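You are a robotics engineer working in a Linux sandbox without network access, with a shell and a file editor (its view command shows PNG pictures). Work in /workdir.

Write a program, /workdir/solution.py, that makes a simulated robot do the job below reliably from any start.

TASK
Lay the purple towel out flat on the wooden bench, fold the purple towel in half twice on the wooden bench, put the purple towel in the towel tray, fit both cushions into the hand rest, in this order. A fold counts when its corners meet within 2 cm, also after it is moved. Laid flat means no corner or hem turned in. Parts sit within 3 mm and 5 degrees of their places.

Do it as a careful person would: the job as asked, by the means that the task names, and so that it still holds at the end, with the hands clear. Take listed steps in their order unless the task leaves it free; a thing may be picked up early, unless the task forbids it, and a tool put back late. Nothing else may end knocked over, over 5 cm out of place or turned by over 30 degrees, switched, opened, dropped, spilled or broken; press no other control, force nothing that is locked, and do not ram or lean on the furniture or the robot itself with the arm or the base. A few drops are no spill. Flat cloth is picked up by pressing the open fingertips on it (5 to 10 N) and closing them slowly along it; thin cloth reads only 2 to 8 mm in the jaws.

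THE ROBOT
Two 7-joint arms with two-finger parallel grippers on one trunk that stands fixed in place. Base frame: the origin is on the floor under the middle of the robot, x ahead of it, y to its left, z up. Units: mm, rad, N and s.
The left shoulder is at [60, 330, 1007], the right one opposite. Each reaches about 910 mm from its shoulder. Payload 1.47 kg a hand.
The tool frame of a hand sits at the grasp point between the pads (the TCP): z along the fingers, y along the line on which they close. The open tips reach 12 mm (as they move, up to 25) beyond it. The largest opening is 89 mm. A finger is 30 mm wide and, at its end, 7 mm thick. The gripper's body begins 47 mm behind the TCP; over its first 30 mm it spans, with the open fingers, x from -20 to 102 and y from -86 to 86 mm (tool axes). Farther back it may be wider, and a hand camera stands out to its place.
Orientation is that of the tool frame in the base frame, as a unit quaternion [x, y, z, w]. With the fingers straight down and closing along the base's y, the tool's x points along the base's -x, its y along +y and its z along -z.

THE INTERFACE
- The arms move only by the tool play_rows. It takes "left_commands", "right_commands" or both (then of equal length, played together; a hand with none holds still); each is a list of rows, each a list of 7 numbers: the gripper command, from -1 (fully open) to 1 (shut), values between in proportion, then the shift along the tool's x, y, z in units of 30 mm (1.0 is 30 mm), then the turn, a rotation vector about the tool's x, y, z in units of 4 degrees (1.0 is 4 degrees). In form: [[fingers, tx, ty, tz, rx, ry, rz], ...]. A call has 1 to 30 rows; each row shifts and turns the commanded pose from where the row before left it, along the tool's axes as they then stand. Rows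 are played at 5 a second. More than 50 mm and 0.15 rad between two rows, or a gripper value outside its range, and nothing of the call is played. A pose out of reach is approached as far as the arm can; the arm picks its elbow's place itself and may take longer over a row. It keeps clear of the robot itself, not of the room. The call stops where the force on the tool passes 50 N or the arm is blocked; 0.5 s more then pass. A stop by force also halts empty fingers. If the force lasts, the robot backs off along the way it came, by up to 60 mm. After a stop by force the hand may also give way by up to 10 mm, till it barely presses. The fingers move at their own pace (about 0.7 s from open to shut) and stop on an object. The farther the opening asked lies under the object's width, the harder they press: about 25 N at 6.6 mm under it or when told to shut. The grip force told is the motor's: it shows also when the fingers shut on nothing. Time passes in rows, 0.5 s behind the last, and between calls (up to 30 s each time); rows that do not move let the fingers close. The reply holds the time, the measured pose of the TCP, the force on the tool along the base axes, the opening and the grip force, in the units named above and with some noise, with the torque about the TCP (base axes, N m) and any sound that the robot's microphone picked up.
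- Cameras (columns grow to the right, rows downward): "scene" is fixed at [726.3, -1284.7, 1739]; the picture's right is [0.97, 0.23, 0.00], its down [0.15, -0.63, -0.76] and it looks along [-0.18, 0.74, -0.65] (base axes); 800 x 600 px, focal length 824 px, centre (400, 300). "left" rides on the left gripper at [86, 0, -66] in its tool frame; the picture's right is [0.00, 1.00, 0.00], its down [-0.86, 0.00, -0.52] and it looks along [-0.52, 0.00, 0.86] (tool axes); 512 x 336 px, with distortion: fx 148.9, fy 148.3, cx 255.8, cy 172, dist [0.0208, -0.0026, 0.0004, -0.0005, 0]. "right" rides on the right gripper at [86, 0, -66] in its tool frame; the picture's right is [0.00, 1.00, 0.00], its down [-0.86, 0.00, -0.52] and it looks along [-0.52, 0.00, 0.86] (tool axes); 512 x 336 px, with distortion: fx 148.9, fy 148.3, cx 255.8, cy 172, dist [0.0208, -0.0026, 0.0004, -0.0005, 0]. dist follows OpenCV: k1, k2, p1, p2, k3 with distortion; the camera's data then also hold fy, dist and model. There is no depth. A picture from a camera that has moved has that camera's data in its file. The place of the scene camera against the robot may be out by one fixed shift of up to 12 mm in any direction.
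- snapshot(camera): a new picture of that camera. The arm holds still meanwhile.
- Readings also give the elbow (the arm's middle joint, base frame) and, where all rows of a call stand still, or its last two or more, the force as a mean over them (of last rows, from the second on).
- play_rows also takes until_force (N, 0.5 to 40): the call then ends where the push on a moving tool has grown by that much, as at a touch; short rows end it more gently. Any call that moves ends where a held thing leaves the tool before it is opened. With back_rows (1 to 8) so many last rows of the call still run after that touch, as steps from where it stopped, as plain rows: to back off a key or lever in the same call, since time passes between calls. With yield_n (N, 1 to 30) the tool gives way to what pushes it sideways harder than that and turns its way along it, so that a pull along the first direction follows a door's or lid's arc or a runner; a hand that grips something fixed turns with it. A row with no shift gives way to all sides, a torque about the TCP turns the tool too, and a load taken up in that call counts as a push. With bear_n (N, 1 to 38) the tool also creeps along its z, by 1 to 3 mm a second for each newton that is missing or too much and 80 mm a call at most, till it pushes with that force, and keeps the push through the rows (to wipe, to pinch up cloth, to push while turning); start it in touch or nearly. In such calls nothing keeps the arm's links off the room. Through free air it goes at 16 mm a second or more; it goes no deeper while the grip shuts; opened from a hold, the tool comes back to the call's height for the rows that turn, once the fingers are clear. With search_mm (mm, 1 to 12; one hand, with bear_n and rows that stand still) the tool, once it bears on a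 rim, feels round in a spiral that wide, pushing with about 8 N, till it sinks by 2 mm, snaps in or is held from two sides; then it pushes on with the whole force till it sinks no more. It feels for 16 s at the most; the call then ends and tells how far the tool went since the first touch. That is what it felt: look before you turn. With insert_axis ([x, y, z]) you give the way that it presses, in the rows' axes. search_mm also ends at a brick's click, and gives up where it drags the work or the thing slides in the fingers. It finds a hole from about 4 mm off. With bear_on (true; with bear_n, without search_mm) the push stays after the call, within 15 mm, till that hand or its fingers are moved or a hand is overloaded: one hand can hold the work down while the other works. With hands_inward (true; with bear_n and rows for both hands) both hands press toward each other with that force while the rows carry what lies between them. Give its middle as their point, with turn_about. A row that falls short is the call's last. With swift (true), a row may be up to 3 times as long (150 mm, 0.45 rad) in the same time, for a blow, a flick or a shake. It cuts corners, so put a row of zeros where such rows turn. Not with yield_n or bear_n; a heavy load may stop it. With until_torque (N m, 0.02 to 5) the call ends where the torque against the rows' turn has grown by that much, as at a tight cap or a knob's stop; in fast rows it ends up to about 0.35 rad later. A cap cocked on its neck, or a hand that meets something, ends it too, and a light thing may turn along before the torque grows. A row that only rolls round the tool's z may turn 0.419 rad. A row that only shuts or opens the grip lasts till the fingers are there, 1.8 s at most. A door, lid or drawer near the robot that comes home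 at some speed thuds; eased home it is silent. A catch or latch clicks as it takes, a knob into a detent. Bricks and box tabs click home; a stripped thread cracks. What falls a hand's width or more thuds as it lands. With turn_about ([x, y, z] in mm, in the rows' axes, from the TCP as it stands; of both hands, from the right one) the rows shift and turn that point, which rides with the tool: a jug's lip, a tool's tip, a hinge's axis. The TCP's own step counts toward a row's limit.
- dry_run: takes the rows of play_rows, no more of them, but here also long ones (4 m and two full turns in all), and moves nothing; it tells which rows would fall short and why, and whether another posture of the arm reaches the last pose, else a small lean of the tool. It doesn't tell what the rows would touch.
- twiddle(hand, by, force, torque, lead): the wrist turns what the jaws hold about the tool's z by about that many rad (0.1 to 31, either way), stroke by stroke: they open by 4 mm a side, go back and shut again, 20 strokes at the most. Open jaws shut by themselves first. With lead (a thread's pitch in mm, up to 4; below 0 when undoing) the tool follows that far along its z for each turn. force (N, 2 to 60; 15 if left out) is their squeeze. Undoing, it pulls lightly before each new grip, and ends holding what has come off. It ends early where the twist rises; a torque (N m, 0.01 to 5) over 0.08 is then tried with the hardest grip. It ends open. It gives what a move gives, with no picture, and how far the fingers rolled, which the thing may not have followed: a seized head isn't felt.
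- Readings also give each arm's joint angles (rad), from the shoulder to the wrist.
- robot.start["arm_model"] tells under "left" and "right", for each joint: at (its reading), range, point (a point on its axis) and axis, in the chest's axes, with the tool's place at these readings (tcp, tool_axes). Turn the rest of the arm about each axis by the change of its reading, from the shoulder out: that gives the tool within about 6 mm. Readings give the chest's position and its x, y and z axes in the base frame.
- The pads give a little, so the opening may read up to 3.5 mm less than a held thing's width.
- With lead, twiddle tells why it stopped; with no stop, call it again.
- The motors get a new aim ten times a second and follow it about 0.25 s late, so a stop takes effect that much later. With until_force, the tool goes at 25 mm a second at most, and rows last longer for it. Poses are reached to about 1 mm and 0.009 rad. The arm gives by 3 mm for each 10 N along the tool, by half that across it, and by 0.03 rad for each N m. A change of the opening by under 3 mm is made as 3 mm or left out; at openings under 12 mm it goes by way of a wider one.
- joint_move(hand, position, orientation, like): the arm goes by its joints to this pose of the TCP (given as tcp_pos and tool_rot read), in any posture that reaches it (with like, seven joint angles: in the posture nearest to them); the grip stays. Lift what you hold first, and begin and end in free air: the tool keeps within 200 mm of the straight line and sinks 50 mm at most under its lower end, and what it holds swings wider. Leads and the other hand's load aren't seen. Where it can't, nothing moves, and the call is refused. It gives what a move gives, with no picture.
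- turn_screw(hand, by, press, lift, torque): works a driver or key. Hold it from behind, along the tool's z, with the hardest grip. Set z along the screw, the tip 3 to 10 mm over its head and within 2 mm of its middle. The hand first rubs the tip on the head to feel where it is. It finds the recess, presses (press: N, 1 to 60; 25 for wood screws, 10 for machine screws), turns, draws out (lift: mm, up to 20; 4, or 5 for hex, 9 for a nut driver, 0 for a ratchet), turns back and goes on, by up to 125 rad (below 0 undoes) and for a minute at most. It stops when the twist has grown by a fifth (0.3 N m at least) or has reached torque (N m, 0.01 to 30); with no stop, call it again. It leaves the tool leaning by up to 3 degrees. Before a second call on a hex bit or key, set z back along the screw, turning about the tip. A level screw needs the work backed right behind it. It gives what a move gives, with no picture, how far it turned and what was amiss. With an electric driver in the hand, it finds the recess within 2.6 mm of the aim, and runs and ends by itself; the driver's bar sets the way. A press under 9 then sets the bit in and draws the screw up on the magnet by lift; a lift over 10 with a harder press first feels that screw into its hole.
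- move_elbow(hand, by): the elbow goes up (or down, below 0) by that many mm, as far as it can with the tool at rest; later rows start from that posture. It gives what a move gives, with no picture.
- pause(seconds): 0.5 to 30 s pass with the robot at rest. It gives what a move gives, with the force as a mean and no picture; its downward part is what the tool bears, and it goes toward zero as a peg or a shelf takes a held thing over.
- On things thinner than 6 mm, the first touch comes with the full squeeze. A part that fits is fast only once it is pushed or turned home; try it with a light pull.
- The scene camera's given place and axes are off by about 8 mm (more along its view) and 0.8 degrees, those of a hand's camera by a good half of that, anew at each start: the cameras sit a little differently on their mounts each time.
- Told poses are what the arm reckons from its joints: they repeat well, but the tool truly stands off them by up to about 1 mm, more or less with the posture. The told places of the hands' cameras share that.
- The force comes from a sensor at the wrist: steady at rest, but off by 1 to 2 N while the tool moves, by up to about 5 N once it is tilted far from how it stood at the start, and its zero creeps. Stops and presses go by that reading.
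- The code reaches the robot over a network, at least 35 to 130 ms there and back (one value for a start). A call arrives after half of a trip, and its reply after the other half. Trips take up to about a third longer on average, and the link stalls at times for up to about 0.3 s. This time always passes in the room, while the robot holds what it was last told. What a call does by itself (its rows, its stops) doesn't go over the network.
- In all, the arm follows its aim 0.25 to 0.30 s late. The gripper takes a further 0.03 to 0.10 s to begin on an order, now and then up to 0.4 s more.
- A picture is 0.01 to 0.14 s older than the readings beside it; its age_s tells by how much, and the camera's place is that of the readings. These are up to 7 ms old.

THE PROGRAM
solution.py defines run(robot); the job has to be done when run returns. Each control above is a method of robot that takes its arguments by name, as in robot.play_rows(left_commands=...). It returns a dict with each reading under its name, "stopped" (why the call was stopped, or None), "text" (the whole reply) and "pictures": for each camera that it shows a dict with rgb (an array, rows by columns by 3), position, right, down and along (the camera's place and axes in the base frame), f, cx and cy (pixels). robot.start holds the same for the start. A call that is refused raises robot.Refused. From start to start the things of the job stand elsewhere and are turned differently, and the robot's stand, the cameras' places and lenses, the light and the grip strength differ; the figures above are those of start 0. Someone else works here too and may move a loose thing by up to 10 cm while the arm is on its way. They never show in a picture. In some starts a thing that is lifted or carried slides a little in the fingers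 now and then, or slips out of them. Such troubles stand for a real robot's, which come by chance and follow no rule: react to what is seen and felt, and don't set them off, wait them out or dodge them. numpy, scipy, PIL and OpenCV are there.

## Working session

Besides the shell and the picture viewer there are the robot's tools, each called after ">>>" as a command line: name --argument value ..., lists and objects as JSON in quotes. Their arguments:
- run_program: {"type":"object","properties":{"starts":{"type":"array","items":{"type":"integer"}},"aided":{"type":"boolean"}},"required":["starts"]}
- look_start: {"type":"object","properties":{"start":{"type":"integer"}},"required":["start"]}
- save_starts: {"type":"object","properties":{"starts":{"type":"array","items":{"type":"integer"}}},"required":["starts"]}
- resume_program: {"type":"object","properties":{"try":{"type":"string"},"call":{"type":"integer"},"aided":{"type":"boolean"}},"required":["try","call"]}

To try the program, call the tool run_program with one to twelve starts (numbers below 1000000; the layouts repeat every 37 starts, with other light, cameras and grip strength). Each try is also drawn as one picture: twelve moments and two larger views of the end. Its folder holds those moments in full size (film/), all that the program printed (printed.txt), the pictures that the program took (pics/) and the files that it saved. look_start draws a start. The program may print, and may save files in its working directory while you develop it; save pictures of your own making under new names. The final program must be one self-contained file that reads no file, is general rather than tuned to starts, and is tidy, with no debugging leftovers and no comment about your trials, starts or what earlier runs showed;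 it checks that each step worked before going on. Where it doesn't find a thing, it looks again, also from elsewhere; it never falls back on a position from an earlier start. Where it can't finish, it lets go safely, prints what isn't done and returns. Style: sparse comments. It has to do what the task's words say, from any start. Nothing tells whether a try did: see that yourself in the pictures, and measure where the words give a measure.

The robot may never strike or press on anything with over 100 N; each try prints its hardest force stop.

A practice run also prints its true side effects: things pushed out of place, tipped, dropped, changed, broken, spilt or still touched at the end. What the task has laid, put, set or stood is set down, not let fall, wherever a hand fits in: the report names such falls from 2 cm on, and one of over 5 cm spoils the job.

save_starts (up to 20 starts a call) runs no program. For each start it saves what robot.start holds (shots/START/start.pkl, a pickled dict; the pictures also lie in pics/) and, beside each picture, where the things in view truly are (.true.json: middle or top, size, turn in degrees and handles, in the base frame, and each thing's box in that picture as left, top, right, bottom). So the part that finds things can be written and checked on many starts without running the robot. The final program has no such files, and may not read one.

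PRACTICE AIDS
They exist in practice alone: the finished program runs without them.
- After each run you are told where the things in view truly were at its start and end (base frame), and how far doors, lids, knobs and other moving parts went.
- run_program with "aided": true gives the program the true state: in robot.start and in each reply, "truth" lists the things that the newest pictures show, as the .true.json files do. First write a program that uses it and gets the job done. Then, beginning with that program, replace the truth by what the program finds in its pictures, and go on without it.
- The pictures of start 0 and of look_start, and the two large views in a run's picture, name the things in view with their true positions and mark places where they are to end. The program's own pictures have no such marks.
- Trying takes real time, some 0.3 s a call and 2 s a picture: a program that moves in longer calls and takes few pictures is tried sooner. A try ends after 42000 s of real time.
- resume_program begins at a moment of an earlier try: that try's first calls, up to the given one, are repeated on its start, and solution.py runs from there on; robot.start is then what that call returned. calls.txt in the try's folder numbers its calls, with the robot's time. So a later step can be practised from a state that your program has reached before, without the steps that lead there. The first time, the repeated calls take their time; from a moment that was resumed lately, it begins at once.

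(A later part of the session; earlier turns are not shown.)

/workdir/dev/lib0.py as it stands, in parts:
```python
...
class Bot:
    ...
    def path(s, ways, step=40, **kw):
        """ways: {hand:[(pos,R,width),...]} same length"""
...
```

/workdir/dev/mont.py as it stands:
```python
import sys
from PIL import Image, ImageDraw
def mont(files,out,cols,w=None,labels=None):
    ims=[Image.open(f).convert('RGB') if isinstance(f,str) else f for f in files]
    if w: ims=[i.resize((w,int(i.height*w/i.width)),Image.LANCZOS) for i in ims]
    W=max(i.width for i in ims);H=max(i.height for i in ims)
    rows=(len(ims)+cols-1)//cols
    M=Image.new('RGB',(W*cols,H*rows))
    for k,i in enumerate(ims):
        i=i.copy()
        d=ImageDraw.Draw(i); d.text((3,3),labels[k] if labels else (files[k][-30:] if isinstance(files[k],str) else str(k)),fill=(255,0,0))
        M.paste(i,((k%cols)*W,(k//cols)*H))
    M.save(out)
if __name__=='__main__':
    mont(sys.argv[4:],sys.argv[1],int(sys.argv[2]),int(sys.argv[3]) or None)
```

>>> run_program --starts '[4,3,30]' --aided true

```text
start 4: the program ran to its end; ended at 54 s after 24 calls; force stops 0; side effects: none; picture: runs/006_start4/film.png
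truly, at the start (base frame, mm): purple towel middle [471.0, 96.0, 762.0], its own corners [[378.0, 136.0, 743.0], [474.0, 37.0, 743.0], [587.0, 61.0, 743.0], [430.0, 242.0, 744.0]], 29% lying open; wooden bench top [680.0, -195.0, 740.0], turned 90.0 degrees; mani tray top [464.0, -558.0, 744.0], turned -90.0 degrees; hand rest middle [750.0, -472.0, 769.0], turned -101.0 degrees; cushion middle [645.0, -480.0, 756.0], turned -90.0 degrees; cushion middle [643.0, -588.0, 756.0], turned -89.0 degrees; towel tray middle [464.0, -558.0, 751.0], turned -90.0 degrees
truly, at the end (base frame, mm): purple towel middle [604.0, -19.0, 748.0], its own corners [[456.0, 158.0, 743.0], [549.0, -218.0, 743.0], [701.0, -130.0, 765.0], [702.0, 139.0, 745.0]], 71% lying open; wooden bench top [680.0, -195.0, 740.0], turned 90.0 degrees; mani tray top [464.0, -558.0, 744.0], turned -90.0 degrees; hand rest middle [750.0, -472.0, 769.0], turned -101.0 degrees; cushion middle [645.0, -480.0, 756.0], turned -90.0 degrees; cushion middle [643.0, -588.0, 756.0], turned -89.0 degrees; towel tray middle [464.0, -558.0, 751.0], turned -90.0 degrees
wall 1798444585.9422846
   towel  [[378, 136, 743], [474, 37, 743], [587, 61, 743], [430, 242, 744]] 0.29 top 806.0 {}
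   towel  [[378, 136, 743], [474, 37, 743], [587, 61, 743], [430, 242, 744]] 0.29 top 806.0 {}
press t=9.1 ('l', [573.7, 64.4, 770.5], 'F', [-1.2, 0.3, 5.2], 'w', 40.8, 0.4)
shut t=17.1 ('l', [574.6, 63.2, 771.1], 'F', [-0.8, -0.6, 6.6], 'w', 6.8, 13.8)
   towel  [[378, 136, 743], [474, 37, 743], [594, 60, 743], [430, 242, 744]] 0.29 top 805.0 {}
drag t=19.4 ('l', [539.2, -140.7, 770.5], 'F', [-0.9, 1.3, 6.8], 'w', 4.4, 27.6)
   towel  [[386, 137, 751], [476, 23, 743], [549, -156, 742], [634, 103, 743]] 0.41 top 792.0 {}
   towel  [[386, 137, 750], [476, 23, 743], [553, -150, 747], [634, 103, 743]] 0.41 top 791.0 {}
wall 181.09312534332275
   towel  [[386, 137, 750], [476, 23, 743], [553, -150, 747], [634, 103, 743]] 0.41 top 791.0 {}
   towel  [[386, 137, 750], [476, 23, 743], [553, -150, 747], [634, 103, 743]] 0.41 top 791.0 {}
press t=30.2 ('l', [622.8, 95.4, 767.3], 'F', [-0.8, 0.0, 3.5], 'w', 40.0, 0.7) ('r', [546.9, -135.6, 770.7], 'F', [-0.6, 0.5, 4.7], 'w', 40.4, 0.9)
shut t=38.0 ('l', [624.1, 94.6, 767.6], 'F', [-0.8, -0.2, 6.7], 'w', 5.2, 5.5) ('r', [547.8, -135.8, 771.0], 'F', [-1.4, -0.3, 6.4], 'w', 7.2, 9.8)
   towel  [[391, 148, 743], [476, 22, 743], [558, -148, 742], [640, 103, 744]] 0.41 top 789.0 {}
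up t=41.9 ('l', [418.1, 117.6, 1096.3], 'F', [0.8, -3.5, 0.0], 'w', 2.8, 28.0) ('r', [417.1, -116.4, 1097.4], 'F', [-1.2, 3.9, -0.7], 'w', 4.8, 28.6)
   towel  [[358, 148, 820], [503, -167, 858], [401, -116, 1065], [426, 107, 1057]] 0.13 top 1084.0 {}
d240 t=42.7 ('l', [420.6, 119.1, 1100.5], 'F', [1.0, -5.1, -0.2], 'w', 2.8, 27.9) ('r', [420.6, -119.5, 1099.5], 'F', [-1.3, 5.0, -0.5], 'w', 5.2, 28.2)
   towel  [[362, 150, 823], [505, -182, 863], [404, -119, 1068], [428, 110, 1060]] 0.11 top 1086.0 {}
laid t=47.0 ('l', [690.1, 116.5, 773.4], 'F', [0.8, -2.6, 0.9], 'w', 2.8, 28.2) ('r', [690.0, -115.9, 776.9], 'F', [-2.4, 2.8, 6.0], 'w', 4.8, 27.7)
   towel  [[454, 158, 743], [530, -215, 743], [673, -117, 751], [695, 113, 743]] 0.67 top 771.0 {}
   towel  [[456, 158, 743], [549, -218, 743], [699, -127, 768], [695, 112, 743]] 0.68 top 774.0 {}
   towel  [[456, 158, 743], [549, -218, 743], [701, -130, 765], [702, 139, 745]] 0.71 top 777.0 {}
wall 468.17999792099

start 3: the program ran to its end; ended at 61 s after 32 calls; force stops 0; side effects: none; picture: runs/006_start3/film.png
truly, at the start (base frame, mm): purple towel middle [473.0, 315.0, 763.0], its own corners [[389.0, 372.0, 743.0], [473.0, 262.0, 743.0], [588.0, 283.0, 743.0], [430.0, 395.0, 749.0]], 25% lying open; wooden bench top [630.0, -45.0, 740.0], turned 90.0 degrees; mani tray top [404.0, -390.0, 744.0], turned -93.0 degrees; hand rest middle [698.0, -374.0, 769.0], turned -96.0 degrees; cushion middle [597.0, -315.0, 756.0], turned -84.0 degrees; cushion middle [589.0, -460.0, 756.0], turned -90.0 degrees; towel tray middle [404.0, -390.0, 751.0], turned -93.0 degrees
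truly, at the end (base frame, mm): purple towel middle [563.0, 14.0, 745.0], its own corners [[433.0, 214.0, 743.0], [449.0, -181.0, 750.0], [712.0, -162.0, 757.0], [703.0, 173.0, 743.0]], 90% lying open; wooden bench top [630.0, -45.0, 740.0], turned 90.0 degrees; mani tray top [404.0, -390.0, 744.0], turned -93.0 degrees; hand rest middle [698.0, -374.0, 769.0], turned -96.0 degrees; cushion middle [597.0, -315.0, 756.0], turned -84.0 degrees; cushion middle [589.0, -460.0, 756.0], turned -90.0 degrees; towel tray middle [404.0, -390.0, 751.0], turned -93.0 degrees
6.0 {}
d250 t=45.0 ('l', [419.8, 124.6, 1099.6], 'F', [0.2, 0.2, 0.0], 'w', 3.2, 18.2) ('r', [420.2, -124.7, 1100.5], 'F', [-0.2, 0.4, -0.6], 'w', 3.2, 19.1)
   towel  [[387, 218, 845], [420, -162, 817], [417, -124, 1087], [427, 115, 1062]] 0.18 top 1087.0 {}
d260 t=45.8 ('l', [420.5, 130.2, 1100.4], 'F', [0.2, 0.1, 0.0], 'w', 3.2, 18.7) ('r', [420.6, -130.7, 1100.0], 'F', [0.1, 0.3, -0.3], 'w', 3.2, 19.2)
   towel  [[385, 221, 844], [423, -161, 816], [417, -130, 1086], [428, 121, 1063]] 0.18 top 1087.0 {}
d270 t=46.8 ('l', [419.7, 135.2, 1099.6], 'F', [0.1, 0.3, 0.4], 'w', 3.2, 18.2) ('r', [419.7, -134.5, 1099.5], 'F', [0.0, 0.2, -0.6], 'w', 3.2, 18.9)
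   towel  [[383, 221, 842], [418, -162, 815], [416, -134, 1086], [427, 126, 1062]] 0.18 top 1086.0 {}
d280 t=47.8 ('l', [420.2, 139.9, 1099.8], 'F', [-0.1, 0.1, 0.4], 'w', 3.2, 18.5) ('r', [420.1, -140.0, 1100.6], 'F', [-0.2, 0.4, -0.4], 'w', 3.2, 19.2)
   towel  [[383, 220, 840], [416, -165, 816], [416, -139, 1087], [428, 130, 1062]] 0.18 top 1087.0 {}
d290 t=48.6 ('l', [419.8, 145.0, 1100.5], 'F', [-0.1, -0.1, 0.2], 'w', 3.2, 18.7) ('r', [420.4, -144.8, 1100.0], 'F', [-0.3, 0.4, -0.2], 'w', 3.2, 18.8)
   towel  [[377, 222, 840], [417, -164, 814], [417, -144, 1086], [427, 136, 1063]] 0.18 top 1087.0 {}
d300 t=49.4 ('l', [420.4, 149.2, 1099.3], 'F', [0.3, 0.2, 0.3], 'w', 3.2, 18.3) ('r', [419.4, -150.1, 1099.5], 'F', [-0.1, 0.2, -0.4], 'w', 3.2, 18.8)
   towel  [[378, 222, 838], [415, -165, 814], [416, -150, 1086], [428, 140, 1062]] 0.18 top 1086.0 {}
d310 t=50.2 ('l', [420.0, 155.6, 1100.3], 'F', [0.2, -0.1, 0.0], 'w', 3.2, 18.1) ('r', [419.5, -155.6, 1100.5], 'F', [0.0, 0.7, -0.1], 'w', 3.2, 19.3)
   towel  [[375, 222, 837], [418, -166, 815], [416, -155, 1087], [427, 146, 1062]] 0.17 top 1087.0 {}
d320 t=51.0 ('l', [419.7, 160.0, 1099.9], 'F', [0.4, 0.1, 0.1], 'w', 3.2, 18.3) ('r', [420.0, -159.4, 1099.5], 'F', [-0.2, 0.4, -0.2], 'w', 3.2, 19.0)
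   towel  [[374, 223, 836], [417, -166, 814], [417, -159, 1086], [427, 151, 1062]] 0.16 top 1086.0 {}
laid t=55.5 ('l', [690.5, 156.6, 773.0], 'F', [-0.5, 0.2, 1.7], 'w', 3.2, 18.1) ('r', [690.4, -155.8, 773.2], 'F', [-0.5, 0.2, 0.9], 'w', 3.2, 18.4)
   towel  [[435, 214, 743], [448, -181, 751], [687, -155, 759], [695, 148, 743]] 0.87 top 773.0 {}
   towel  [[433, 214, 743], [449, -182, 751], [688, -140, 761], [703, 173, 743]] 0.88 top 772.0 {}
   towel  [[433, 214, 743], [449, -181, 750], [712, -162, 757], [703, 173, 743]] 0.9 top 772.0 {}
wall 488.3758313655853

start 30: the program ran to its end; ended at 61 s after 32 calls; force stops 0; side effects: none; picture: runs/006_start30/film.png
truly, at the start (base frame, mm): purple towel middle [411.0, 406.0, 762.0], its own corners [[328.0, 467.0, 743.0], [403.0, 351.0, 743.0], [521.0, 369.0, 745.0], [405.0, 560.0, 744.0]], 29% lying open; wooden bench top [630.0, 5.0, 740.0], turned 90.0 degrees; mani tray top [398.0, -371.0, 744.0], turned -93.0 degrees; hand rest middle [704.0, -290.0, 769.0], turned 78.0 degrees; cushion middle [588.0, -241.0, 756.0], turned -91.0 degrees; cushion middle [588.0, -423.0, 756.0], turned -89.0 degrees; towel tray middle [398.0, -371.0, 751.0], turned -93.0 degrees
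truly, at the end (base frame, mm): purple towel middle [504.0, 123.0, 753.0], its own corners [[495.0, 191.0, 743.0], [439.0, 88.0, 742.0], [578.0, 123.0, 743.0], [707.0, 141.0, 750.0]], 42% lying open; wooden bench top [630.0, 5.0, 740.0], turned 90.0 degrees; mani tray top [398.0, -371.0, 744.0], turned -93.0 degrees; hand rest middle [704.0, -290.0, 769.0], turned 78.0 degrees; cushion middle [588.0, -241.0, 756.0], turned -91.0 degrees; cushion middle [588.0, -423.0, 756.0], turned -89.0 degrees; towel tray middle [398.0, -371.0, 751.0], turned -93.0 degrees
, [439, 121, 1078]] 0.22 top 1078.0 {}
d250 t=44.6 ('l', [420.0, 124.5, 1099.7], 'F', [0.1, 0.0, -0.4], 'w', 1.9, 17.9) ('r', [420.9, -125.0, 1100.1], 'F', [-0.1, 0.1, 0.0], 'w', 0.0, 19.0)
   towel  [[494, 115, 822], [437, 88, 743], [563, 103, 743], [438, 126, 1077]] 0.22 top 1077.0 {}
d260 t=45.4 ('l', [420.2, 130.2, 1100.3], 'F', [0.2, -0.1, -0.2], 'w', 1.9, 17.4) ('r', [419.5, -129.8, 1099.9], 'F', [0.2, 0.1, -0.2], 'w', 0.0, 19.7)
   towel  [[491, 119, 822], [437, 88, 743], [563, 103, 743], [439, 132, 1078]] 0.22 top 1078.0 {}
d270 t=46.3 ('l', [420.0, 135.0, 1099.5], 'F', [-0.2, -0.1, -0.5], 'w', 1.9, 17.5) ('r', [420.3, -134.7, 1100.0], 'F', [0.0, 0.0, -0.1], 'w', 0.0, 19.2)
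   towel  [[494, 119, 823], [437, 88, 743], [564, 103, 743], [439, 136, 1077]] 0.23 top 1077.0 {}
d280 t=47.1 ('l', [419.5, 140.7, 1100.3], 'F', [0.0, 0.1, -0.7], 'w', 1.9, 17.4) ('r', [419.8, -140.4, 1099.6], 'F', [0.0, 0.1, 0.0], 'w', 0.0, 19.1)
   towel  [[494, 124, 824], [437, 88, 743], [565, 104, 743], [438, 142, 1078]] 0.22 top 1078.0 {}
d290 t=47.9 ('l', [421.0, 144.8, 1100.4], 'F', [0.0, -0.1, -0.2], 'w', 1.9, 17.7) ('r', [419.8, -145.1, 1100.0], 'F', [0.0, 0.0, 0.0], 'w', 0.0, 19.1)
   towel  [[496, 126, 824], [437, 88, 743], [567, 105, 743], [439, 146, 1078]] 0.23 top 1078.0 {}
d300 t=48.8 ('l', [419.0, 149.5, 1100.2], 'F', [-0.1, -0.1, -0.3], 'w', 1.9, 17.3) ('r', [420.8, -149.7, 1099.9], 'F', [-0.1, 0.1, 0.0], 'w', 0.0, 19.1)
   towel  [[497, 130, 825], [437, 88, 743], [568, 109, 743], [438, 151, 1078]] 0.23 top 1078.0 {}
d310 t=49.6 ('l', [420.2, 155.0, 1099.6], 'F', [-0.3, -0.2, -0.4], 'w', 1.9, 17.2) ('r', [419.2, -155.2, 1099.9], 'F', [0.0, 0.2, -0.1], 'w', 0.0, 19.6)
   towel  [[495, 143, 823], [437, 88, 743], [565, 124, 743], [439, 156, 1077]] 0.24 top 1077.0 {}
d320 t=50.4 ('l', [420.4, 159.5, 1099.5], 'F', [-0.1, 0.0, -0.7], 'w', 1.9, 17.9) ('r', [420.1, -160.0, 1099.8], 'F', [0.1, 0.2, -0.1], 'w', 0.0, 19.3)
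   towel  [[494, 147, 823], [437, 88, 743], [564, 127, 743], [439, 161, 1077]] 0.24 top 1077.0 {}
laid t=55.1 ('l', [690.6, 156.0, 773.1], 'F', [-0.2, -0.1, 0.7], 'w', 1.9, 17.9) ('r', [690.5, -155.0, 772.6], 'F', [0.1, 0.2, -0.2], 'w', 0.0, 18.6)
   towel  [[492, 189, 744], [439, 88, 742], [578, 128, 743], [709, 158, 749]] 0.42 top 784.0 {}
   towel  [[495, 191, 743], [439, 88, 742], [578, 123, 743], [708, 137, 747]] 0.42 top 783.0 {}
   towel  [[495, 191, 743], [439, 88, 742], [578, 123, 743], [707, 141, 750]] 0.42 top 783.0 {}
wall 496.34265422821045
```

```bash
cd /workdir; for R in $(ls -d runs/* | tail -3); do echo $R; grep wall $R/printed.txt; done
```

```text
runs/006_start3
wall 1798444584.7235174
wall 180.81417155265808
wall 488.3758313655853
runs/006_start30
wall 1798444585.7914658
wall 194.6071584224701
wall 496.34265422821045
runs/006_start4
wall 1798444585.9422846
wall 181.09312534332275
wall 468.17999792099
```

View /workdir/view/a.png

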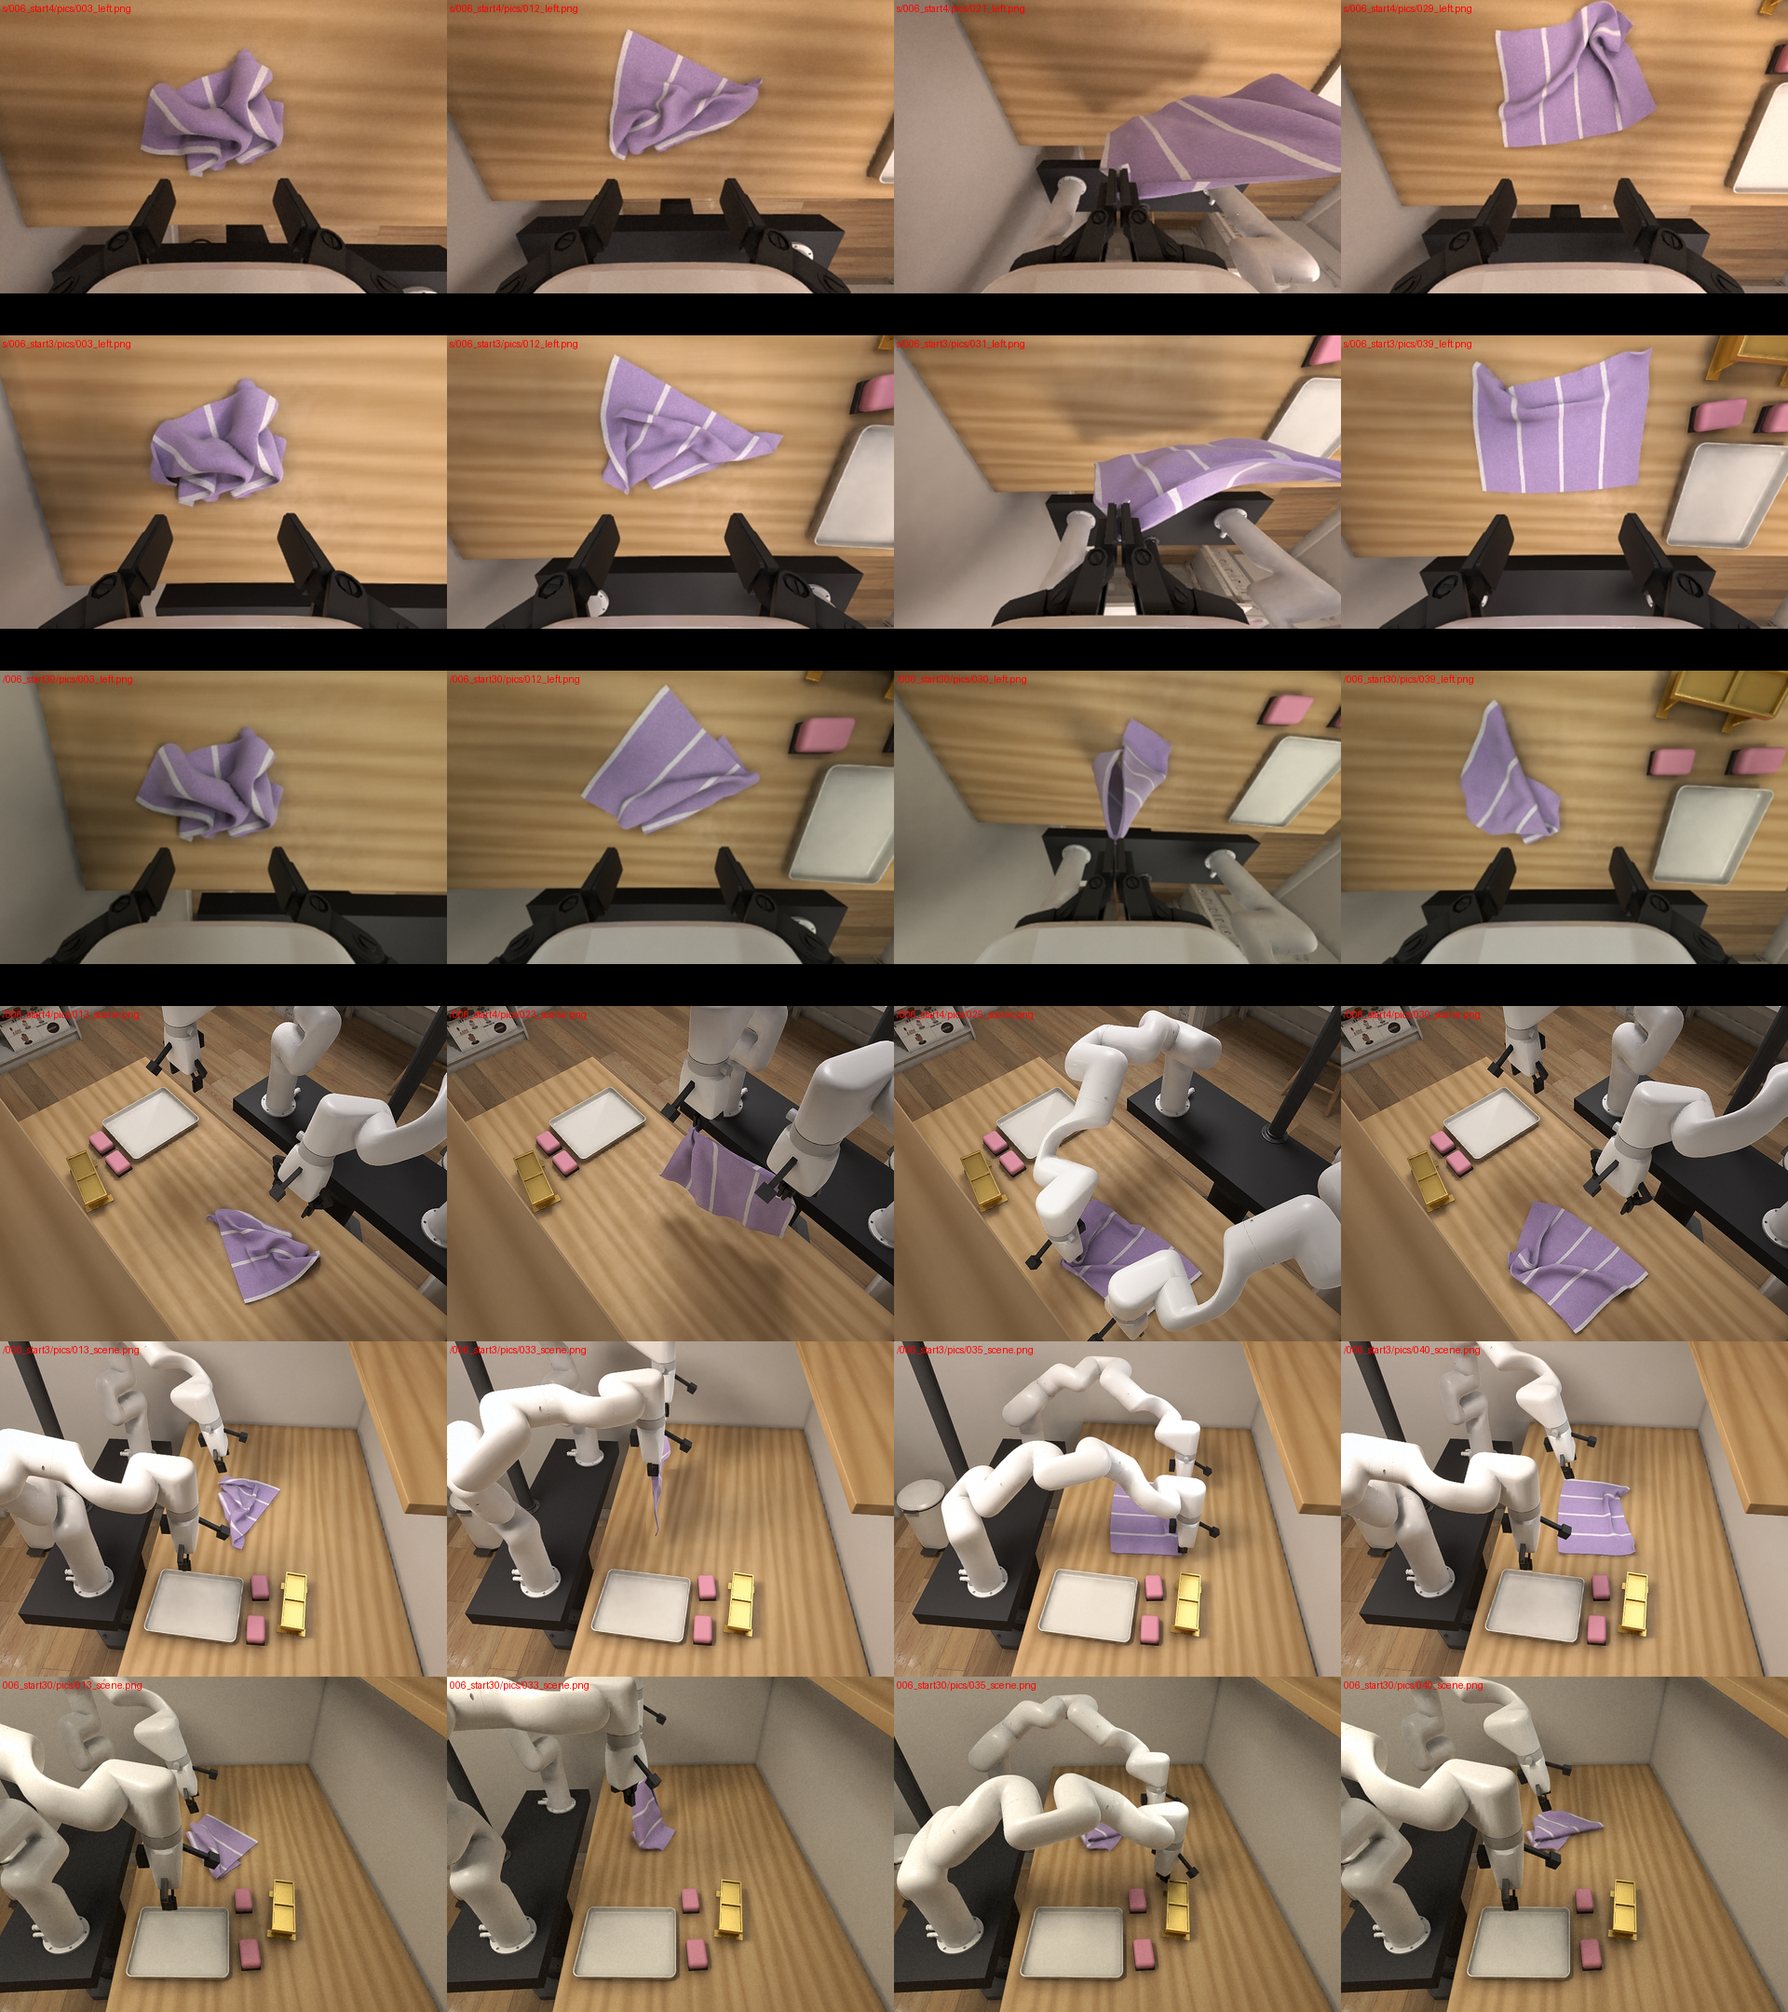

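```bash
cd /workdir; python3 - <<'E'
from PIL import Image
import sys; sys.path.insert(0,'dev')
from mont import mont
import pickle
ims=[];lab=[]
for s,c in [(0,'left'),(0,'right'),(5,'left'),(7,'left'),(9,'right'),(13,'left')]:
    ims.append(Image.open(f'shots/{s}/pics/000_{c}.png').crop((20,185,492,336)).resize((472*2,151*2),Image.BICUBIC)); lab.append(f'{s} {c}')
mont(ims,'view/a.png',2,None,lab)
import numpy as np
a=np.array(Image.open('runs/006_start3/pics/039_left.png').convert('RGB')).astype(float)
a=(255*(a/255)**0.6).astype('uint8')
b=Image.fromarray(a).crop((40,190,280,336)).resize((240*8,146*8),Image.BICUBIC)
m=Image.open('view/a.png'); M=Image.new('RGB',(1920,m.height+b.height)); M.paste(m,(0,0)); M.paste(b,(0,m.height)); M.save('view/a.png')
for s in range(0,37,4):
    d=pickle.load(open(f'shots/{s}/start.pkl','rb'))
    print(s,[(p['f'],p.get('fy'),p['cx'],p['cy'],p.get('dist'),p['rgb'].shape) for c,p in d['pictures'].items()], d['left_gripper_width'])
E
```

```text
0 [(824.2, None, 400.0, 300.0, None, (600, 800, 3)), (148.9, 148.3, 255.8, 172.0, array([ 0.0208, -0.0026,  0.0004, -0.0005,  0.    ]), (336, 512, 3)), (148.9, 148.3, 255.8, 172.0, array([ 0.0208, -0.0026,  0.0004, -0.0005,  0.    ]), (336, 512, 3))] 88.7
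4 [(634.0, None, 400.0, 300.0, None, (600, 800, 3)), (148.9, 148.3, 255.8, 172.0, array([ 0.0208, -0.0026,  0.0004, -0.0005,  0.    ]), (336, 512, 3)), (148.9, 148.3, 255.8, 172.0, array([ 0.0208, -0.0026,  0.0004, -0.0005,  0.    ]), (336, 512, 3))] 88.8
8 [(515.9, None, 400.0, 300.0, None, (600, 800, 3)), (148.9, 148.3, 255.8, 172.0, array([ 0.0208, -0.0026,  0.0004, -0.0005,  0.    ]), (336, 512, 3)), (148.9, 148.3, 255.8, 172.0, array([ 0.0208, -0.0026,  0.0004, -0.0005,  0.    ]), (336, 512, 3))] 88.9
12 [(824.2, None, 400.0, 300.0, None, (600, 800, 3)), (148.9, 148.3, 255.8, 172.0, array([ 0.0208, -0.0026,  0.0004, -0.0005,  0.    ]), (336, 512, 3)), (148.9, 148.3, 255.8, 172.0, array([ 0.0208, -0.0026,  0.0004, -0.0005,  0.    ]), (336, 512, 3))] 88.8
16 [(477.5, None, 400.0, 300.0, None, (600, 800, 3)), (148.9, 148.3, 255.8, 172.0, array([ 0.0208, -0.0026,  0.0004, -0.0005,  0.    ]), (336, 512, 3)), (148.9, 148.3, 255.8, 172.0, array([ 0.0208, -0.0026,  0.0004, -0.0005,  0.    ]), (336, 512, 3))] 88.8
20 [(609.7, None, 400.0, 300.0, None, (600, 800, 3)), (148.9, 148.3, 255.8, 172.0, array([ 0.0208, -0.0026,  0.0004, -0.0005,  0.    ]), (336, 512, 3)), (148.9, 148.3, 255.8, 172.0, array([ 0.0208, -0.0026,  0.0004, -0.0005,  0.    ]), (336, 512, 3))] 88.9
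24 [(824.2, None, 400.0, 300.0, None, (600, 800, 3)), (148.9, 148.3, 255.8, 172.0, array([ 0.0208, -0.0026,  0.0004, -0.0005,  0.    ]), (336, 512, 3)), (148.9, 148.3, 255.8, 172.0, array([ 0.0208, -0.0026,  0.0004, -0.0005,  0.    ]), (336, 512, 3))] 88.8
28 [(505.2, None, 400.0, 300.0, None, (600, 800, 3)), (148.9, 148.3, 255.8, 172.0, array([ 0.0208, -0.0026,  0.0004, -0.0005,  0.    ]), (336, 512, 3)), (148.9, 148.3, 255.8, 172.0, array([ 0.0208, -0.0026,  0.0004, -0.0005,  0.    ]), (336, 512, 3))] 89.0
32 [(722.7, None, 400.0, 300.0, None, (600, 800, 3)), (148.9, 148.3, 255.8, 172.0, array([ 0.0208, -0.0026,  0.0004, -0.0005,  0.    ]), (336, 512, 3)), (148.9, 148.3, 255.8, 172.0, array([ 0.0208, -0.0026,  0.0004, -0.0005,  0.    ]), (336, 512, 3))] 88.8
36 [(594.0, None, 400.0, 300.0, None, (600, 800, 3)), (148.9, 148.3, 255.8, 172.0, array([ 0.0208, -0.0026,  0.0004, -0.0005,  0.    ]), (336, 512, 3)), (148.9, 148.3, 255.8, 172.0, array([ 0.0208, -0.0026,  0.0004, -0.0005,  0.    ]), (336, 512, 3))] 88.9
```

View /workdir/view/a.png

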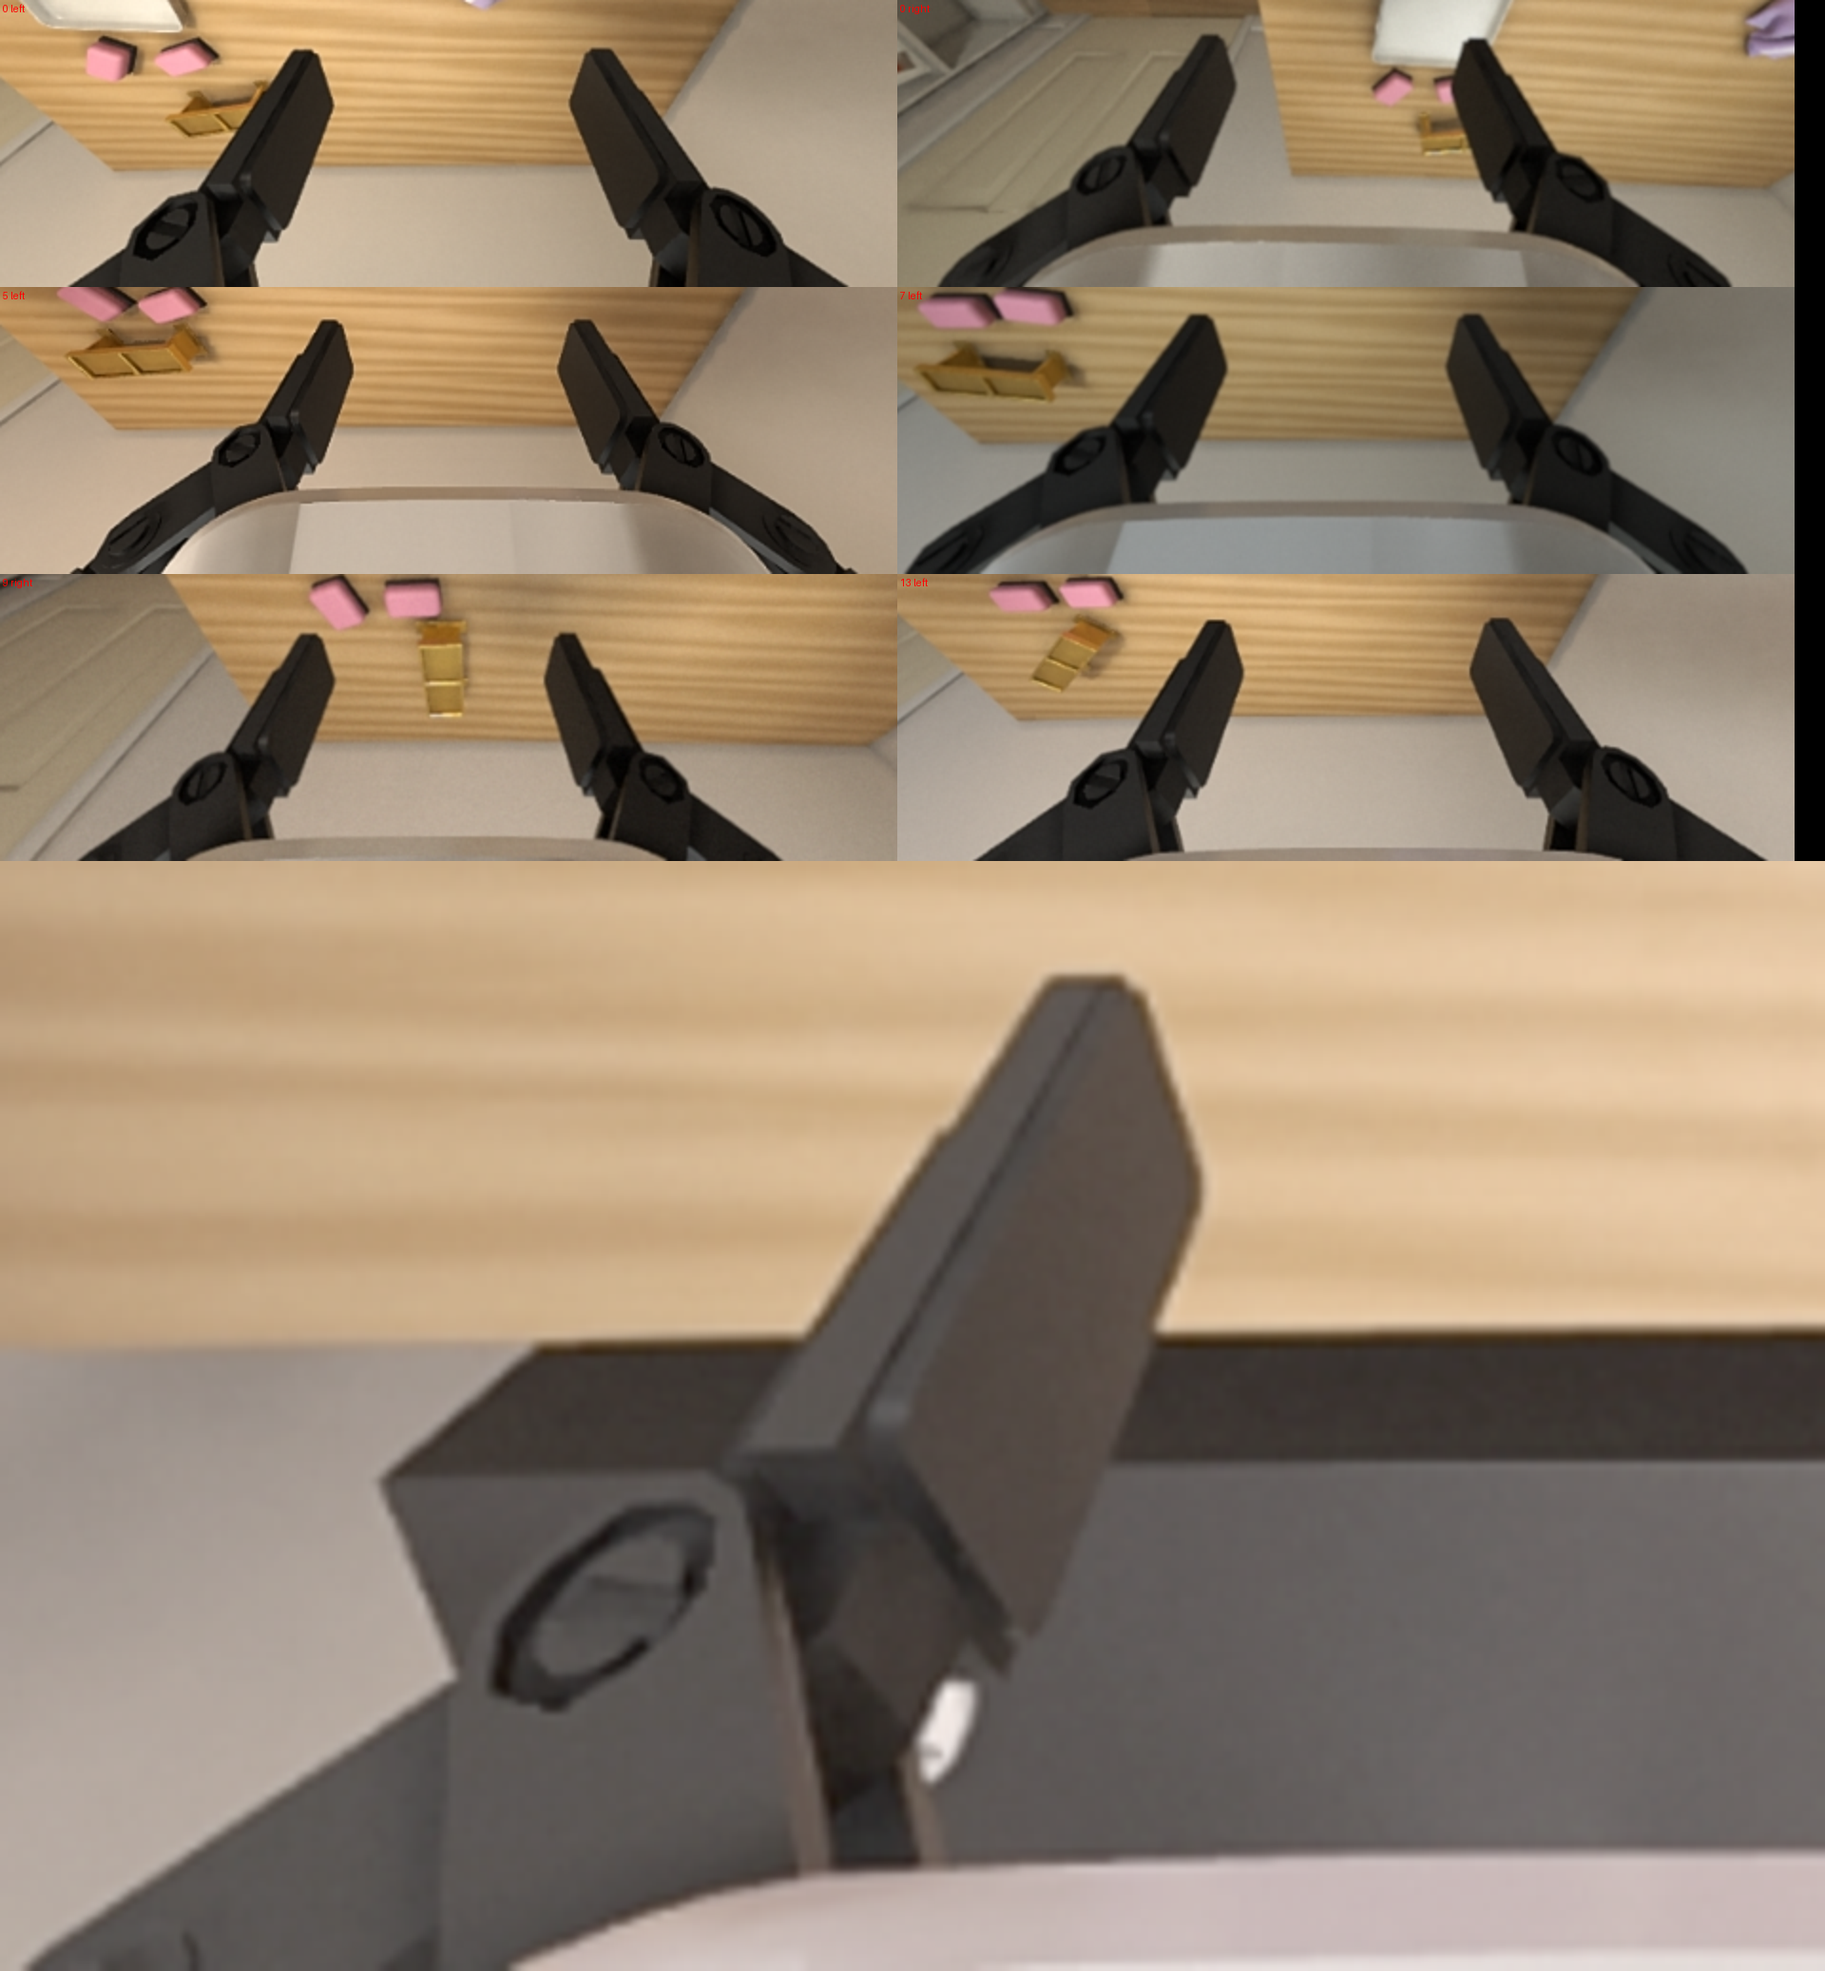

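```bash
cd /workdir; cat > dev/fing.py <<'E'
import numpy as np, cv2, pickle, sys
from scipy.spatial.transform import Rotation as Rot
from scipy.optimize import least_squares
from scipy import ndimage as ndi
np.set_printoptions(precision=2, suppress=True, linewidth=200)
S=[pickle.load(open(f'shots/{s}/start.pkl','rb')) for s in range(37)]
o=[]
for d in S:
    for h in ('left','right'):
        p=d['pictures'][h]; R=Rot.from_quat(d[h+'_tool_rot']).as_matrix()
        o.append(np.r_[R.T@(p['position']-d[h+'_tcp_pos']), R.T@p['along']*100])
o=np.array(o); print(o[::2].mean(0),o[1::2].mean(0),o.std(0))
C0=np.array([86,0,-66.5]); a=np.arcsin(.5176)
R0=np.array([[0,1,0],[-np.cos(a),0,-np.sin(a)],[-np.sin(a),0,np.cos(a)]]).T
def proj(P,x,p):
    R=R0@Rot.from_rotvec(x[3:]/100).as_matrix(); q=(P-C0-R0@x[:3])@R
    u=q[...,0]/q[...,2]; v=q[...,1]/q[...,2]; k1,k2,p1,p2,k3=p['dist']; r=u*u+v*v; g=1+r*(k1+r*(k2+r*k3))
    return np.stack([p['cx']+p['f']*(u*g+2*p1*u*v+p2*(r+2*u*u)),p['cy']+p['fy']*(v*g+p1*(r+2*v*v)+2*p2*u*v)],-1)
def back(uv,x,p,X):
    f=lambda yz: proj(np.array([X,*yz]),x,p)-uv
    return np.r_[X,least_squares(f,[-40,-10]).x]
if __name__=='__main__':
    p=S[3]['pictures']['left']
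    def px(a,b): return np.array([40+a*1920/1848/8-.5,190+(b*1920/1848-906)/8-.5])
    pts={(15,-44.4,12.1):px(1160,990),(15,-51,12.1):px(1062,990),(-15,-44.4,12.1):px(1220,1215)}
    P=np.array(list(pts)); U=np.array(list(pts.values()))
    print(proj(P,np.zeros(6),p),U)
    x=least_squares(lambda t:(proj(P,np.r_[t,0,0,0],p)-U).ravel(),np.zeros(3)).x; x=np.r_[x,0,0,0]; print(x)
    for X,q in [(15,(965,1145)),(15,(948,1150)),(15,(818,1350)),(-15,(1172,1340)),(-15,(1050,1655)),(19,(750,1490)),(19,(462,1700)),(15,(440,1712)),(15,(30,1985)),(19,(800,1880)),(37,(1000,1885)),(37,(1800,1878))]:
        print(q,back(px(*q),x,p,X))
E
python3 dev/fing.py
```

```text
[ 86.46   0.01 -67.4  -51.72   0.01  85.59] [ 86.4    0.02 -66.62 -51.72  -0.    85.58] [0.43 0.36 0.44 0.09 0.1  0.05]
[[191.9  200.77]
 [182.31 200.81]
 [200.12 229.12]] [[190.15 204.82]
 [177.42 204.82]
 [197.94 234.04]]
[-1.41 -0.98  7.75  0.    0.    0.  ]
(965, 1145) [ 15.   -51.42  -3.69]
(948, 1150) [ 15.   -52.39  -4.11]
(818, 1350) [ 15.   -52.29 -18.59]
(1172, 1340) [-15.   -44.61  -0.02]
(1050, 1655) [-15.   -44.63 -22.7 ]
(750, 1490) [ 19.   -48.07 -28.27]
(462, 1700) [ 19.   -54.81 -36.71]
(440, 1712) [ 15.   -58.77 -35.73]
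(30, 1985) [ 15.   -67.04 -44.36]
(800, 1880) [ 19.   -36.11 -42.76]
(1000, 1885) [ 37.   -20.53 -47.62]
(1800, 1878) [ 37.    2.5 -47.6]
```

```bash
cd /workdir; cat > dev/fing2.py <<'E'
from fing import *
from scipy.sparse import lil_matrix
# segments on the y<0 finger: a, b, outward hint
SEG=np.array([
 [[15,-46.5,12.1],[15,-50,12.1]],
 [[11,-44.4,12.1],[-11,-44.4,12.1]],
 [[-15,-44.4,8],[-15,-44.4,-20]],
 [[15,-51.2,10],[15,-51.2,-1]],
 [[15,-52.4,-6],[15,-52.4,-17]],
 [[15,-60,-37],[15,-69,-46.5]],
 [[37,-18,-47.6],[37,-3,-47.6]]],float)
OUT=np.array([[0,0,1],[0,1,0],[0,1,0],[0,-1,0],[0,-1,0],[0,-1,1],[0,0,1]],float)
N=[3,8,8,6,6,8,4]
def samples(seg):
    P=[];D=[];O=[];I=[]
    for i,(a,b) in enumerate(seg):
        for m in (1,-1):
            M=np.array([1,m,1])
            for t in np.linspace(0,1,N[i]):
                P.append((a+(b-a)*t)*M); D.append((b-a)/np.linalg.norm(b-a)*M); O.append(OUT[i]*M); I.append(i)
    return np.array(P),np.array(D),np.array(O),np.array(I)
def normals(x,p,seg):
    P,D,O,I=samples(seg); u=proj(P,x,p); t=proj(P+D*.1,x,p)-u; n=np.c_[-t[:,1],t[:,0]]; n/=np.linalg.norm(n,axis=1)[:,None]
    n*=np.sign((n*(proj(P+O*.1,x,p)-u)).sum(1))[:,None]
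    return u,n,I
def samp(g,u): return ndi.map_coordinates(g,[u[...,1],u[...,0]],order=1,mode='nearest')
def coarse(p):
    g=ndi.gaussian_filter(p['rgb'].astype(float).max(2),1.0)
    br=np.clip((g-55)/40,0,1)
    u,n,I=normals(np.zeros(6),p,SEG); P=samples(SEG)[0]; k=I<6
    best=None
    for t in np.stack(np.meshgrid(*[np.arange(-14,14.1,1.4)]*3),-1).reshape(-1,3)[None]:
        U=proj(P[k][None]-(t@R0.T)[:,None],np.zeros(6),p)
        sc=(samp(br,U+2.5*n[k])-samp(br,U-2.5*n[k])).mean(1)
        return np.r_[t[sc.argmax()],0,0,0],sc.max()
def edges(x,p,seg,r):
    g=ndi.gaussian_filter(p['rgb'].astype(float).mean(2),0.7)
    u,n,I=normals(x,p,seg); s=np.arange(-r-1,r+1.01,.25)
    pr=samp(g,u[:,None]+s[None,:,None]*n[:,None]); d=(pr[:,8:]-pr[:,:-8]); ss=s[4:-4]
    d[I==6]=0
    j=d.argmax(1); jj=np.clip(j,2,len(ss)-3); ar=np.arange(len(u))
    a,b,c=d[ar,jj-2],d[ar,jj],d[ar,jj+2]
    off=ss[jj]+0.5*np.clip(0.5*(a-c)/np.minimum(a-2*b+c,-1e-6),-1,1)
    ok=(b>20)&(j==jj)&(u[:,1]<332)
    return u+off[:,None]*n,n,ok
def fit(x,p,seg):
    P=samples(seg)[0]
    for r in (4,3,2):
        e,n,ok=edges(x,p,seg,r)
        f=lambda x: np.r_[((proj(P,x,p)-e)*n).sum(1)[ok]/.25,x[:3]/5,x[3:]/.5]
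        x=least_squares(f,x,loss='soft_l1').x
    return x,e,n,ok
if __name__=='__main__':
    pics=[d['pictures'][h] for d in S for h in ('left','right')]
    X=[]
    for p in pics:
        x,sc=coarse(p); X.append(x)
    seg=SEG.copy()
    for it in range(3):
        F=[fit(x,p,seg) for x,p in zip(X,pics)]
        X=np.array([f[0] for f in F])
        def unpack(v):
            s=SEG.copy(); s[:5]+=v[:15].reshape(5,1,3); s[5]+=v[15:21].reshape(2,3); return s
        def res(v):
            P=samples(unpack(v))[0]; XX=v[21:].reshape(-1,6)
            r=[np.r_[((proj(P,x,p)-f[1])*f[2]).sum(1)*f[3]/.25,x[:3]/5,x[3:]/.5] for x,p,f in zip(XX,pics,F)]
            return np.concatenate(r+[v[:15]/.5,v[15:21]/3])
        m=len(samples(SEG)[0])+6; sp=lil_matrix((m*74+21,21+6*74)); sp[:,:21]=1
        for i in range(74): sp[i*m:(i+1)*m,21+6*i:27+6*i]=1
        v0=np.r_[np.zeros(21) if it==0 else v[:21],X.ravel()]
        from scipy.optimize._numdiff import approx_derivative
        v=v0
        for k in range(6):
            r=res(v); J=approx_derivative(res,v,sparsity=sp,method='2-point').toarray(); w=1/np.sqrt(1+r*r/2)
            v=v-np.linalg.solve(J.T@(J*w[:,None]),J.T@(w*r))
        seg=unpack(v); X=v[21:].reshape(-1,6)
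        r=res(v)[:m*74].reshape(74,m)[:,:-6]*.25
        print(seg.round(2).tolist()); print('mean',X.mean(0),'std',X.std(0),'rms',np.sqrt((r**2).sum()/sum(f[3].sum() for f in F)),'ok',np.mean([f[3].mean() for f in F]))
    print(np.sqrt((r**2).mean(1))); print(X[:10])
    pickle.dump((seg,X),open('dev/fing.pkl','wb'))
E
cd /workdir; time PYTHONPATH=dev python3 dev/fing2.py
```

```text
Traceback (most recent call last):
  File "/workdir/dev/fing2.py", line 1, in <module>
    from fing import *
  File "/workdir/dev/fing.py", line 1, in <module>
    import numpy as np, cv2, pickle, sys
ModuleNotFoundError: No module named 'cv2'

real	0m0.218s
user	0m0.229s
sys	0m0.011s
```

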